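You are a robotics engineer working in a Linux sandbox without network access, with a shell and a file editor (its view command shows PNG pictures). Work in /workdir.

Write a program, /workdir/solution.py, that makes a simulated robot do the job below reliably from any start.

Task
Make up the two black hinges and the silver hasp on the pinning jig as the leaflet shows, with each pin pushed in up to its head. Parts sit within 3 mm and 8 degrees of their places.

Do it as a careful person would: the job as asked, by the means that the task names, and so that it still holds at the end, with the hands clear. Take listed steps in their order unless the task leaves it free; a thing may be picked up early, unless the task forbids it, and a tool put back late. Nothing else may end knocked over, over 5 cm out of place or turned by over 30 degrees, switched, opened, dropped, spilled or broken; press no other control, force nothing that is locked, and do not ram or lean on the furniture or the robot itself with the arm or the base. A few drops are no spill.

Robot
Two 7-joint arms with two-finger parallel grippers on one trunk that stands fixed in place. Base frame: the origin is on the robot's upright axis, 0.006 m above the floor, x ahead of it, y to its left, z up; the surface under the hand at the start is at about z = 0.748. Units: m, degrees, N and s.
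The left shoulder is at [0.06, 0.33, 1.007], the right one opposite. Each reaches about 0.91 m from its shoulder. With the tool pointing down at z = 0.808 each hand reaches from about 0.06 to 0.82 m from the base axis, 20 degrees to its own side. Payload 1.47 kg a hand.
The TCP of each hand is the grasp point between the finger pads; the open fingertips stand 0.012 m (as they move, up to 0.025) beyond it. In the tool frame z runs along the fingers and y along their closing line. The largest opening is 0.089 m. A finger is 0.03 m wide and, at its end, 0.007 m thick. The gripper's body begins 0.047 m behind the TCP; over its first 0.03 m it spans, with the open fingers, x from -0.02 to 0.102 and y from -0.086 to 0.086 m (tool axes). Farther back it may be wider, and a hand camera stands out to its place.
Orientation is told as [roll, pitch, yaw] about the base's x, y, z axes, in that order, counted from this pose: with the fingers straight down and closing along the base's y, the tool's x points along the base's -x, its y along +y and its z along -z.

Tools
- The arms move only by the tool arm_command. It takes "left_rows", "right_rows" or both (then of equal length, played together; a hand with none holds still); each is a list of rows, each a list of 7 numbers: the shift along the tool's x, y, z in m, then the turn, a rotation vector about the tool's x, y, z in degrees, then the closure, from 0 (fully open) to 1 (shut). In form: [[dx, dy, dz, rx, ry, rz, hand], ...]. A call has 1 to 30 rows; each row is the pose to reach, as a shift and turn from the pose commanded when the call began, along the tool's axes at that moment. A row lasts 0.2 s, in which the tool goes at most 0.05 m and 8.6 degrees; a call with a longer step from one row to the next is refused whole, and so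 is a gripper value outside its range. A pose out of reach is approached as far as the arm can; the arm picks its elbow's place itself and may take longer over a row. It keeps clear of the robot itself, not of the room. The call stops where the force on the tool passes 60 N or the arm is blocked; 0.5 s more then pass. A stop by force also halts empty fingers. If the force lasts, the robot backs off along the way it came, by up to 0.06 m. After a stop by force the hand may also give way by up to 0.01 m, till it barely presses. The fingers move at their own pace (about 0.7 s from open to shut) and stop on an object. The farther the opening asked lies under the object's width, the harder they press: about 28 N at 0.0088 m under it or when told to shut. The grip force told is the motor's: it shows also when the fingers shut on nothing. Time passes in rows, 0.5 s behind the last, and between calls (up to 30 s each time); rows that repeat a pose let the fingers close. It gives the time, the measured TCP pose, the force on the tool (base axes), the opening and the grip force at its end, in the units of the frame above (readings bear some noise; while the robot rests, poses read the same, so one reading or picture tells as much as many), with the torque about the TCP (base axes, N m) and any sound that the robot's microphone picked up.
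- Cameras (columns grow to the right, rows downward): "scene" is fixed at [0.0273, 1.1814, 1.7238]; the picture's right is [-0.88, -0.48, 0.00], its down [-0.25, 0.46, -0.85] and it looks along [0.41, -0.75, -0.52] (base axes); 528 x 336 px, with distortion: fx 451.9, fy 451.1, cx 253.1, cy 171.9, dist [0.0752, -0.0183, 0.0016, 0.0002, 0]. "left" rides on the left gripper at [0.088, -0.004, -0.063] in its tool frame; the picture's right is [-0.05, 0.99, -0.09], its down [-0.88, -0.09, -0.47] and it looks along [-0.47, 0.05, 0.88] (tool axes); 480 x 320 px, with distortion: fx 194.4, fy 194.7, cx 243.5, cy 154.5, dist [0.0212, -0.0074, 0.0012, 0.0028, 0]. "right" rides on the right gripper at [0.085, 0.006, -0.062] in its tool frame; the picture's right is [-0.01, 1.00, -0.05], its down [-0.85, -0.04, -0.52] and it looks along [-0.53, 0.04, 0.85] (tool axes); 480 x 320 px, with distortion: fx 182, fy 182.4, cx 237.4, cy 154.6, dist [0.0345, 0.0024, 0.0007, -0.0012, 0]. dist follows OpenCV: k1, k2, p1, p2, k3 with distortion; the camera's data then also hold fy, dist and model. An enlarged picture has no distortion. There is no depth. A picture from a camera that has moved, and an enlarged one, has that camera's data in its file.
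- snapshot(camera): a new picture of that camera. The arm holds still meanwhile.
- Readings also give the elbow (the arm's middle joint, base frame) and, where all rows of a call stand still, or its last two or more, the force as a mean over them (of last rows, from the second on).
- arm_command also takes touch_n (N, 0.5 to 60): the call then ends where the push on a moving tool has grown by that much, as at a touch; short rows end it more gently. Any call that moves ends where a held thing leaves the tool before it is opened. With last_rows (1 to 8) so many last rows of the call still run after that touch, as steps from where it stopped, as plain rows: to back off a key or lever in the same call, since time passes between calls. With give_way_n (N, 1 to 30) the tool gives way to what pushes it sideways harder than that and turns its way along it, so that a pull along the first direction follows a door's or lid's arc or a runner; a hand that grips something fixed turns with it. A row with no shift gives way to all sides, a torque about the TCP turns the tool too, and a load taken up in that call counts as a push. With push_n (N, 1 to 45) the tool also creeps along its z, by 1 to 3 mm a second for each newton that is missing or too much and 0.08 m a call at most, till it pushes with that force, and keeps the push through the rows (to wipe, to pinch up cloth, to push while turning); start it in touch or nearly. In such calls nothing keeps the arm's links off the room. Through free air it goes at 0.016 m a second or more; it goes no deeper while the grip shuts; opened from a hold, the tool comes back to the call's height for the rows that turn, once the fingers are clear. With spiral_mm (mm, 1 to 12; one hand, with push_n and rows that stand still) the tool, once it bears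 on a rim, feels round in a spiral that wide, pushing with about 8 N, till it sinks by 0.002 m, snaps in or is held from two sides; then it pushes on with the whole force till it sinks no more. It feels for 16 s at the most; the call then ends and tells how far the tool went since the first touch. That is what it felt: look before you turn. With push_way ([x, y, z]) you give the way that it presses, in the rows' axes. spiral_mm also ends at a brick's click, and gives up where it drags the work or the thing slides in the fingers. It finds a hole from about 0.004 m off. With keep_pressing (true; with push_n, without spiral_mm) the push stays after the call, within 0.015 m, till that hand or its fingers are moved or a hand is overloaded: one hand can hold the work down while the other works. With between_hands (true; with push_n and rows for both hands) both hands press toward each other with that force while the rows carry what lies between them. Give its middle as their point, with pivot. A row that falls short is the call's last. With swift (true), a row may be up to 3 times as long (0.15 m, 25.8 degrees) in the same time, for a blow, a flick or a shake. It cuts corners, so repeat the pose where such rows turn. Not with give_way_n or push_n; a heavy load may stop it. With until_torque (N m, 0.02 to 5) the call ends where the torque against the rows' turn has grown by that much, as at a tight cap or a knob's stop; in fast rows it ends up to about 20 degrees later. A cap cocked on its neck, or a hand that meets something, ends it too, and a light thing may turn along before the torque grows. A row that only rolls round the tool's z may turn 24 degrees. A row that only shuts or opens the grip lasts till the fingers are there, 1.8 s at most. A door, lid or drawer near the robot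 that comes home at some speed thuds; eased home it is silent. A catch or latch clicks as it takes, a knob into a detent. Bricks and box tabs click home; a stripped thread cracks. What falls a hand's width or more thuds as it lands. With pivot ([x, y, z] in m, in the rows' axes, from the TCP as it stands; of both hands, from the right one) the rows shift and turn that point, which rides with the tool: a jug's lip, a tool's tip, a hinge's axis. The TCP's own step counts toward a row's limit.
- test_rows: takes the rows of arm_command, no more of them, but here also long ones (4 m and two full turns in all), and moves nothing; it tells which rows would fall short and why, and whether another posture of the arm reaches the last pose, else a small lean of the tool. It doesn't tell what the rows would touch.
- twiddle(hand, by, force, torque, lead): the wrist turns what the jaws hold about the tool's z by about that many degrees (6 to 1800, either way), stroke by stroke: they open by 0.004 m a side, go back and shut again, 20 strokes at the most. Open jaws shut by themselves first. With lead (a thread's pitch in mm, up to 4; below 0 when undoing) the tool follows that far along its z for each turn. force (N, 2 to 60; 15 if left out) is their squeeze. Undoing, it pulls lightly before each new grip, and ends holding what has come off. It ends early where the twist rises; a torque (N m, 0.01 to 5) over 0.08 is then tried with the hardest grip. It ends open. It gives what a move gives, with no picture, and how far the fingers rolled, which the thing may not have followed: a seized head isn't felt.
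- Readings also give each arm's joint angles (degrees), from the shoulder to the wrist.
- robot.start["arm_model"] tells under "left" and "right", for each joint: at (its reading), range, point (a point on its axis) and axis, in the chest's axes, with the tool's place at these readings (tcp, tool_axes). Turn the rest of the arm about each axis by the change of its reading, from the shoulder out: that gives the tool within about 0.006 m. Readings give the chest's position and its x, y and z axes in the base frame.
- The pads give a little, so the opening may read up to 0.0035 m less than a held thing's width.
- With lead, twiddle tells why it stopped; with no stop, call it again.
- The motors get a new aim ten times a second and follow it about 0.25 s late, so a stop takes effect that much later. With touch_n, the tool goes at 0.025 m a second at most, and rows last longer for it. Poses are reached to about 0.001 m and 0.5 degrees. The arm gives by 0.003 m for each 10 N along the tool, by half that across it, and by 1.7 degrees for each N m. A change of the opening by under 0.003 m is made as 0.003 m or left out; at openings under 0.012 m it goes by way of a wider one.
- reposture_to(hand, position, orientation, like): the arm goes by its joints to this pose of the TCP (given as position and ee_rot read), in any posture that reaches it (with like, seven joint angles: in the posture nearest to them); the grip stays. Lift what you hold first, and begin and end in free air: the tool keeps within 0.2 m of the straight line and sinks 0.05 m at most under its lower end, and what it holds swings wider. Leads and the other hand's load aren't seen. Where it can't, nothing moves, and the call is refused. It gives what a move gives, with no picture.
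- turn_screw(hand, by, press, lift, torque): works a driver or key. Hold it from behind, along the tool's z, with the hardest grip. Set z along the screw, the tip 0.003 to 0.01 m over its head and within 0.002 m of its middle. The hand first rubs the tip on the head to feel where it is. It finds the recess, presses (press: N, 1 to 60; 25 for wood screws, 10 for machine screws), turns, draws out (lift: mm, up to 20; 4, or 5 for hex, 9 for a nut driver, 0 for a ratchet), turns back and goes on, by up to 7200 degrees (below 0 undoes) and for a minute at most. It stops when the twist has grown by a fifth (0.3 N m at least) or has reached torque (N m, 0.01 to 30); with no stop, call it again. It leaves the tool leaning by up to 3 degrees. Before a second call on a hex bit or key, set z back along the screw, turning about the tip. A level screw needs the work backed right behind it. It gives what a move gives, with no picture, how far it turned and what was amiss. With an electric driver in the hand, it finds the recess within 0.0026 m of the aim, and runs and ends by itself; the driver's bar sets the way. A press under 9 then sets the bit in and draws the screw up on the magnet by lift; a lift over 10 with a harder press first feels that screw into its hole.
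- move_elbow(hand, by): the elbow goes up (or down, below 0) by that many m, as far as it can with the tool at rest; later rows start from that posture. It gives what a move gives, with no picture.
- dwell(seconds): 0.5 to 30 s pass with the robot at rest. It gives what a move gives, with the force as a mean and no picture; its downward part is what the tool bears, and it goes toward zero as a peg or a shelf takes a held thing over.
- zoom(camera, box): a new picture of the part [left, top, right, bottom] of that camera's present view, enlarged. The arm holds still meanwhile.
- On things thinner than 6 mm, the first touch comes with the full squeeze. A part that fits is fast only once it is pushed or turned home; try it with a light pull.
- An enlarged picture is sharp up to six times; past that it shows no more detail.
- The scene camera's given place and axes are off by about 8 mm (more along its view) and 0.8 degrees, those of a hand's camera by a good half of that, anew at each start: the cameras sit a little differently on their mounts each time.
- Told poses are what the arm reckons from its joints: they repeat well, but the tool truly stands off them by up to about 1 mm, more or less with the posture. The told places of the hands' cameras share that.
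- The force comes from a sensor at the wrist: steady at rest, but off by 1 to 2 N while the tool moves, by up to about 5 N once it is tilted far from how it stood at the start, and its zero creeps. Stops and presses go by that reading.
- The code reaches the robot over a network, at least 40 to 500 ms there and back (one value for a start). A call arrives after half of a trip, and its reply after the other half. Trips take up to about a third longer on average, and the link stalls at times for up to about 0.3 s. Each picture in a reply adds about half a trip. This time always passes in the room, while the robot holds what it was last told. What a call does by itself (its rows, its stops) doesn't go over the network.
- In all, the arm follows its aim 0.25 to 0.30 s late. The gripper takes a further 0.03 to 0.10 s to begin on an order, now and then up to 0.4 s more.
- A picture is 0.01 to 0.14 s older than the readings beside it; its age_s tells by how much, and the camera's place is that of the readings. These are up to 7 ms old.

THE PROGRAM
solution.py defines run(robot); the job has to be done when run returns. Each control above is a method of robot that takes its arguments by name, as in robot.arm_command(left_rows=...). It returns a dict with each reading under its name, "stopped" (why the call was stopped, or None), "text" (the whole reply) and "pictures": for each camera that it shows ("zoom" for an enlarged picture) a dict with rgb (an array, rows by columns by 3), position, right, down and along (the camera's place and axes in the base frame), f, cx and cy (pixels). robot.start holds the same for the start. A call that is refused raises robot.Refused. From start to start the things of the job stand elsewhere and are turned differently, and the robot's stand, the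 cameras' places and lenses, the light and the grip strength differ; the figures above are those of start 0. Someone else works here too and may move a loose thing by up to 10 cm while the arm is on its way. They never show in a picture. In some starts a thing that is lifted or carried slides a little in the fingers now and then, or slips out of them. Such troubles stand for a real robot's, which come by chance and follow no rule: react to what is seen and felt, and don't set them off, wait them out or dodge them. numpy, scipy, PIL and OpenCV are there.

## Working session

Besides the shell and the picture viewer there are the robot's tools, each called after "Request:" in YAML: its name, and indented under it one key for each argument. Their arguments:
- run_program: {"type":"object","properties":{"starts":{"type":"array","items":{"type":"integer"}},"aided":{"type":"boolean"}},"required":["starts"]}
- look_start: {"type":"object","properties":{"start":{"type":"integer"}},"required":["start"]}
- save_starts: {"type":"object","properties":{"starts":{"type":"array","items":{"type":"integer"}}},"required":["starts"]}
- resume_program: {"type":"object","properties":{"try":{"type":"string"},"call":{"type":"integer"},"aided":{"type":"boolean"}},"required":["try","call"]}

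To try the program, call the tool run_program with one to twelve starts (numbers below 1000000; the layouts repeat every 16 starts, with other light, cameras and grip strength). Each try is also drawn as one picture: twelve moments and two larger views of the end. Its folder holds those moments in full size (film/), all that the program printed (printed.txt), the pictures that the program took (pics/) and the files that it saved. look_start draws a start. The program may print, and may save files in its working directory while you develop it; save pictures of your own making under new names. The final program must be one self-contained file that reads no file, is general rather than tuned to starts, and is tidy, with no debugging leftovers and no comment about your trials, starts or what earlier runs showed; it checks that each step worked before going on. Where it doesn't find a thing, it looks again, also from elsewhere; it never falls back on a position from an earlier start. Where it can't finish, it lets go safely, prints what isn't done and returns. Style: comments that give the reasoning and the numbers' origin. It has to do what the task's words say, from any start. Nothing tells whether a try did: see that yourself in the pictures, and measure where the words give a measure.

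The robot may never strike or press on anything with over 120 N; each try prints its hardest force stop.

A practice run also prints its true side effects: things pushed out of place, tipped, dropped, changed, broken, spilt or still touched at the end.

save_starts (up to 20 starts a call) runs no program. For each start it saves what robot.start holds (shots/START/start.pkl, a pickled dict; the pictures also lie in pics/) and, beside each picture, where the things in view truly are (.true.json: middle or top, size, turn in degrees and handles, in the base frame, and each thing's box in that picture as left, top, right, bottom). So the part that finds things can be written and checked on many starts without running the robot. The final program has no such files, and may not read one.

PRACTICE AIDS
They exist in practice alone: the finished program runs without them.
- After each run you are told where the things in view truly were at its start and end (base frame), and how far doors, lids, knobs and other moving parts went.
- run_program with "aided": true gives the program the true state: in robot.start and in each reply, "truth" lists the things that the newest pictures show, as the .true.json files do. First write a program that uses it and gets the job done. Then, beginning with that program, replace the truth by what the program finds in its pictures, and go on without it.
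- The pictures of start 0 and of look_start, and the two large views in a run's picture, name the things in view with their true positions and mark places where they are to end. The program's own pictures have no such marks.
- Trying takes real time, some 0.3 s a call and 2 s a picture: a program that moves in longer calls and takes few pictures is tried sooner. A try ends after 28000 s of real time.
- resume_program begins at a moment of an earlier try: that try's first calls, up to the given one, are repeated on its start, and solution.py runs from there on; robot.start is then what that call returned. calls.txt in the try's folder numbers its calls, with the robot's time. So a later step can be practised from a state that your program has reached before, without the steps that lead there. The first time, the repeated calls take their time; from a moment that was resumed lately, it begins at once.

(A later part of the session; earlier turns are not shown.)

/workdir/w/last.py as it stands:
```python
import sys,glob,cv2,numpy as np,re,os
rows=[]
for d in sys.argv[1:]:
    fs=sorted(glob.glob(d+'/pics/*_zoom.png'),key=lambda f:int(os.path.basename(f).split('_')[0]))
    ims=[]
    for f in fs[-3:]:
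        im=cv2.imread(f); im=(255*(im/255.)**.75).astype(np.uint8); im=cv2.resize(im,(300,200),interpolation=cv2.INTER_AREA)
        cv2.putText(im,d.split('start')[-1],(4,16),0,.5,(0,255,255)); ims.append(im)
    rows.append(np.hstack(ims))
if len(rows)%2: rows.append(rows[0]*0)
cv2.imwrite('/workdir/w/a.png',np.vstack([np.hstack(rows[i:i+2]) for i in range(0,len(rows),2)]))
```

```bash
cd /workdir && python w/last.py runs/064_* && cp w/a.png w/a064.png; for d in runs/062_* runs/063_* runs/064_*; do echo "$d drops=$(grep -c 'left the tool' $d/printed.txt) other=$(grep "didn't work" $d/printed.txt | grep -vc 'left the tool')"; done; cat runs/06[234]_*/printed.txt | sed 's/stopped in row [0-9]*//' | sort | uniq -c; cmp solution.py w/final_v2.py && echo same; grep -n -i -E "truth|open\(|imwrite|pickle|debug|start [0-9]+" solution.py | head
```

```text
runs/062_start112 drops=2 other=0
runs/062_start113 drops=0 other=0
runs/062_start114 drops=0 other=0
runs/062_start115 drops=2 other=0
runs/062_start116 drops=2 other=2
runs/062_start125 drops=0 other=0
runs/063_start117 drops=1 other=1
runs/063_start118 drops=1 other=2
runs/063_start119 drops=0 other=1
runs/063_start120 drops=1 other=0
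runs/063_start121 drops=0 other=1
runs/064_start122 drops=1 other=1
runs/064_start123 drops=0 other=0
runs/064_start124 drops=0 other=0
runs/064_start126 drops=5 other=5
runs/064_start127 drops=0 other=0
      1 A step didn't work: the hasp strap isn't where it was.
      1 A step didn't work: the inner hinge leaf doesn't go down into its place.
      7 A step didn't work: the left arm was stopped:  (left hand): the held thing left the tool.
      1 A step didn't work: the outer hasp leaf isn't where it was.
      1 A step didn't work: the outer hinge leaf isn't where it was.
      2 A step didn't work: the pin doesn't go into the knuckle.
      5 A step didn't work: the pin isn't where it was.
      8 A step didn't work: the right arm was stopped:  (right hand): the held thing left the tool.
      1 A step didn't work: the staple doesn't sit in its place.
      1 A step didn't work: the staple isn't where it was.
     16 Both hinges and the hasp are made up, with each pin in up to its head.
same
```

View /workdir/runs/064_start126/film.png

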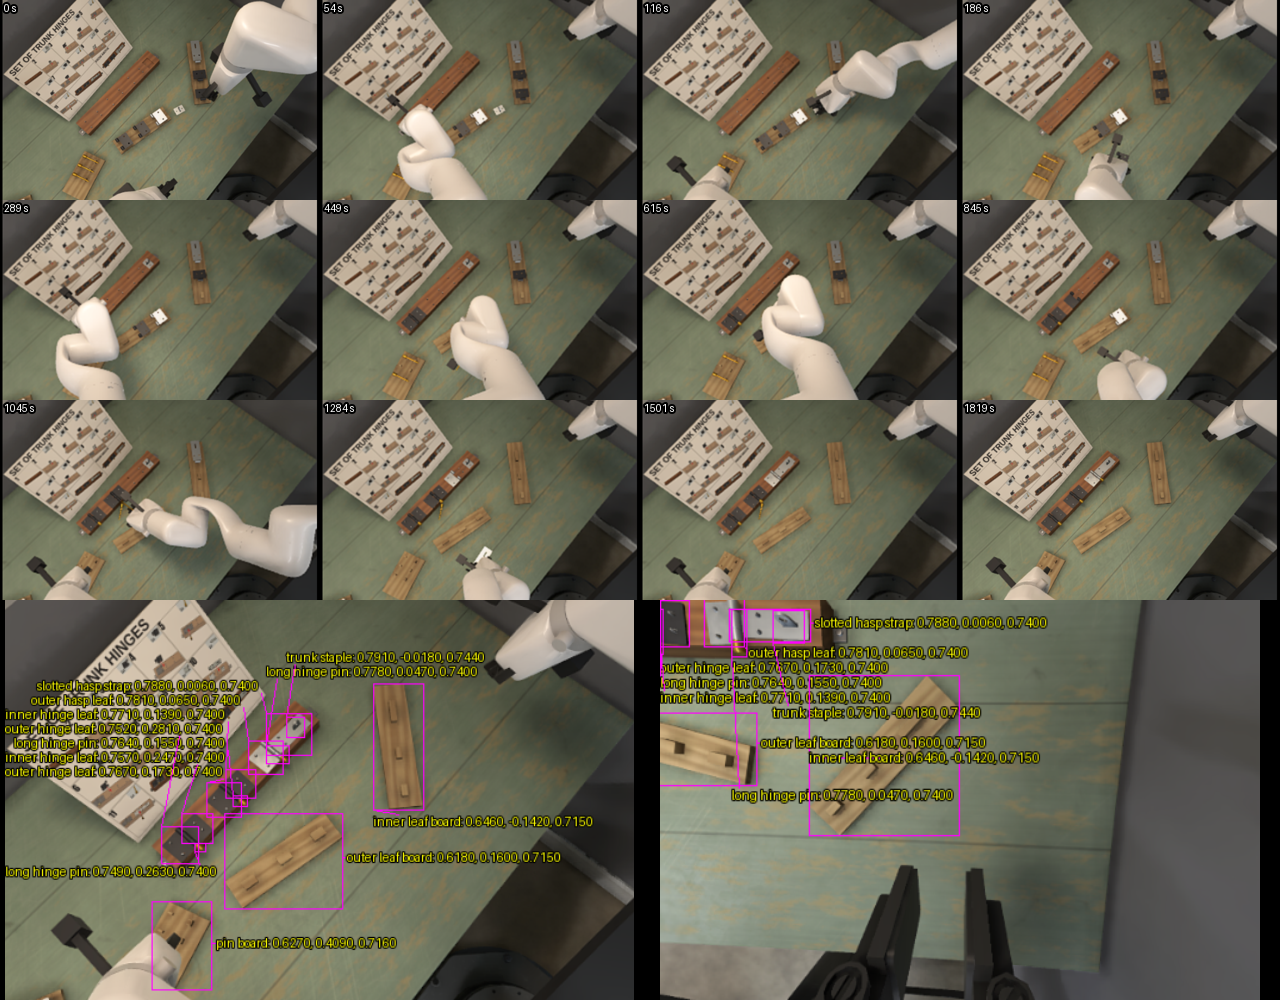

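View /workdir/w/a064.png

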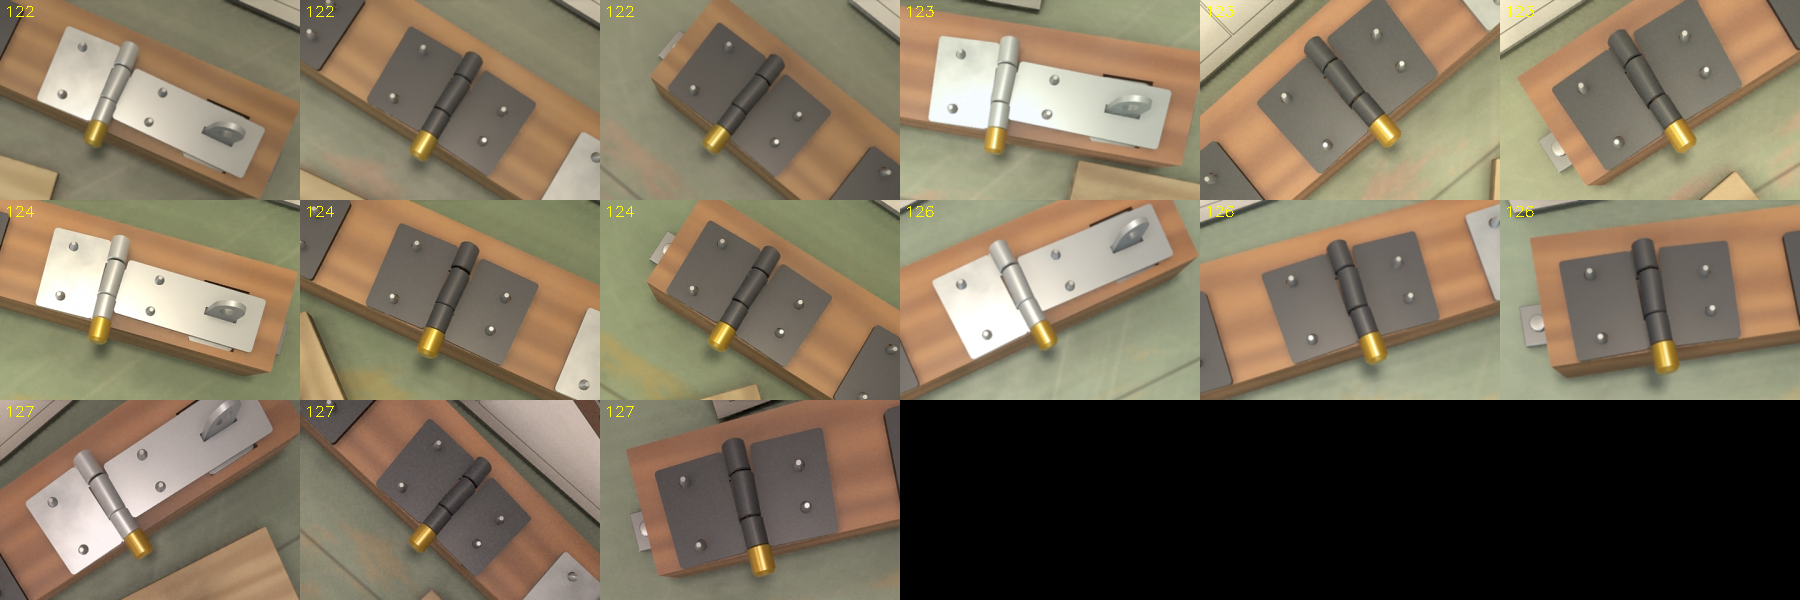

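```bash
cd /workdir && sed -n 1,45p solution.py && tail -90 solution.py
```

```text
"""Makes up two black hinges and a silver hasp on the pinning jig, in the leaflet's order.

The hands' cameras find the jig and the parts by fitting their known shapes to the edges in the
pictures; a touch on the jig gives its height and the size of the kit. Each part is pinched, looked
at again over the jig and lowered into its place. Each pin is started with the fingers round its
head and pushed home with a fingertip. Every step ends with a look at the result, and a part that
has been moved, has slid or has fallen is sought and taken again.
"""
import contextlib
import functools
import itertools

import cv2
import numpy as np
from scipy.spatial.transform import Rotation

# ---------------------------------------------------------------------------------------------
# Geometry. Lengths are in mm, angles in degrees, poses are 4 x 4 matrices in the base frame.
# ---------------------------------------------------------------------------------------------

X, Y, Z = np.eye(3)


def unit(v):
    return v / np.maximum(np.linalg.norm(v, axis=-1, keepdims=True), 1e-12)


def wrap(angle):
    return (angle + 180.0) % 360.0 - 180.0


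def bearing(v):
    return np.degrees(np.arctan2(v[1], v[0]))


def shift(v):
    pose = np.eye(4)
    pose[:3, 3] = v
    return pose


def turn(rotvec, about=(0.0, 0.0, 0.0)):
    """The pose change that turns by a rotation vector about a point."""
    pose = np.eye(4)
    pose[:3, :3] = Rotation.from_rotvec(np.asarray(rotvec, float), degrees=True).as_matrix()
        bodies = [body for body in self.loose if body.support > SURE and self.in_way(body, goal)]
        alike = [body for body in bodies if body.shape is goal.shape]
        for body in bodies:
            later = [other for other in self.to_do if other.shape is body.shape]
            if later and body not in alike[:1]:
                try:
                    self.stage(body, later[-1]) if lies_well(body) else self.rescue(body)
                except Missed:
                    self.rescue(body)

    def free_hands(self):
        """After trouble: lays down what a hand still holds, and notes where one has lost a part."""
        for arm in self.arms:
            if arm.load and arm.holds:
                goal = next(goal for goal in self.to_do if goal.shape is arm.load.shape)
                for grip in (inverse(arm.load.pose), grip_on(arm.load, LEANS[0])):
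                    ease, lying = self.best_spot(arm, grip, goal)
                    if ease > 0:   # else it has turned too far to be laid down level
                        break
                if lying is None:
                    raise Trouble("there is no bare spot on the table")
                self.forget(self.put_down(arm, lying.pose @ grip))
            elif arm.load:
                body = arm.load.moved(arm.pose)
                self.lost.append(body.moved(shift((self.table + 15 - body.middle[2]) * Z)))
                self.let_go(arm)

    def step(self):
        """Does the first step that is still to be done."""
        goal = self.to_do[0]
        self.free_hands()
        if any(body.shape is goal.shape and goal.covers(body.middle, 45.0) for body in self.lost):
            with contextlib.suppress(Missed):   # a pin that can't be pushed is taken out again
                self.inspect(self.look_down(goal), goal)
            if self.to_do[:1] != [goal]:        # it has got there after all
                return
        pins = [part for part in self.done if part.shape is PIN]
        if any(goal in self.leaves_of(pin) for pin in pins):   # carried, it would hang folded
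            raise Trouble("a pinned joint has left its place")
        self.clear_way(goal)
        arm = self.fetch(goal)
        (self.start_pin if goal.shape is PIN else self.seat)(arm, goal)
        self.inspect(arm, goal)
        if goal not in self.done:
            raise Trouble(f"the {goal.shape.name} doesn't sit in its place")
        if not self.to_do:   # a last look at the earlier joints: something may have fallen on them
            for pin in pins[::-1]:
                self.check(self.look_down(pin), self.leaves_of(pin))

    def work(self):
        """Goes through the steps, trying again after trouble. Tells why it gave up, if it did."""
        most = -1
        while not self.goals or self.to_do:
            try:
                self.step() if self.goals else self.prepare()
                why = "parts keep leaving their places"
            except (Trouble, self.robot.Refused) as trouble:
                why = str(trouble).split(";")[0]   # the robot's replies go on with advice
                print(f"A step didn't work: {why}.")
            progress = len(self.done) if self.goals else -1
            self.troubles, most = 0 if progress > most else self.troubles + 1, max(most, progress)
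            if self.troubles >= MOST_TROUBLES:
                return why
        return None

    def withdraw(self):
        """Lays down what is still held, and takes both hands clear of the work."""
        if self.jig is None:
            return
        for _ in range(3):
            try:
                self.free_hands()
                for arm in sorted(self.arms, key=lambda arm: -arm.place[2]):
                    self.park(arm)
                return
            except (Trouble, self.robot.Refused) as trouble:
                why = str(trouble)
        print(f"The hands couldn't be taken clear, because {why}.")


def run(robot):
    job = Job(robot)
    why = job.work()
    job.withdraw()
    if why:
        undone = [goal.shape for goal in job.to_do] or [shape for shape, _ in STEPS]
        print(f"Not finished, because {why}.",
              f"Still to be put in place: {', '.join(shape.name for shape in undone)}.")
    else:
        print("Both hinges and the hasp are made up, with each pin in up to its head.")
```

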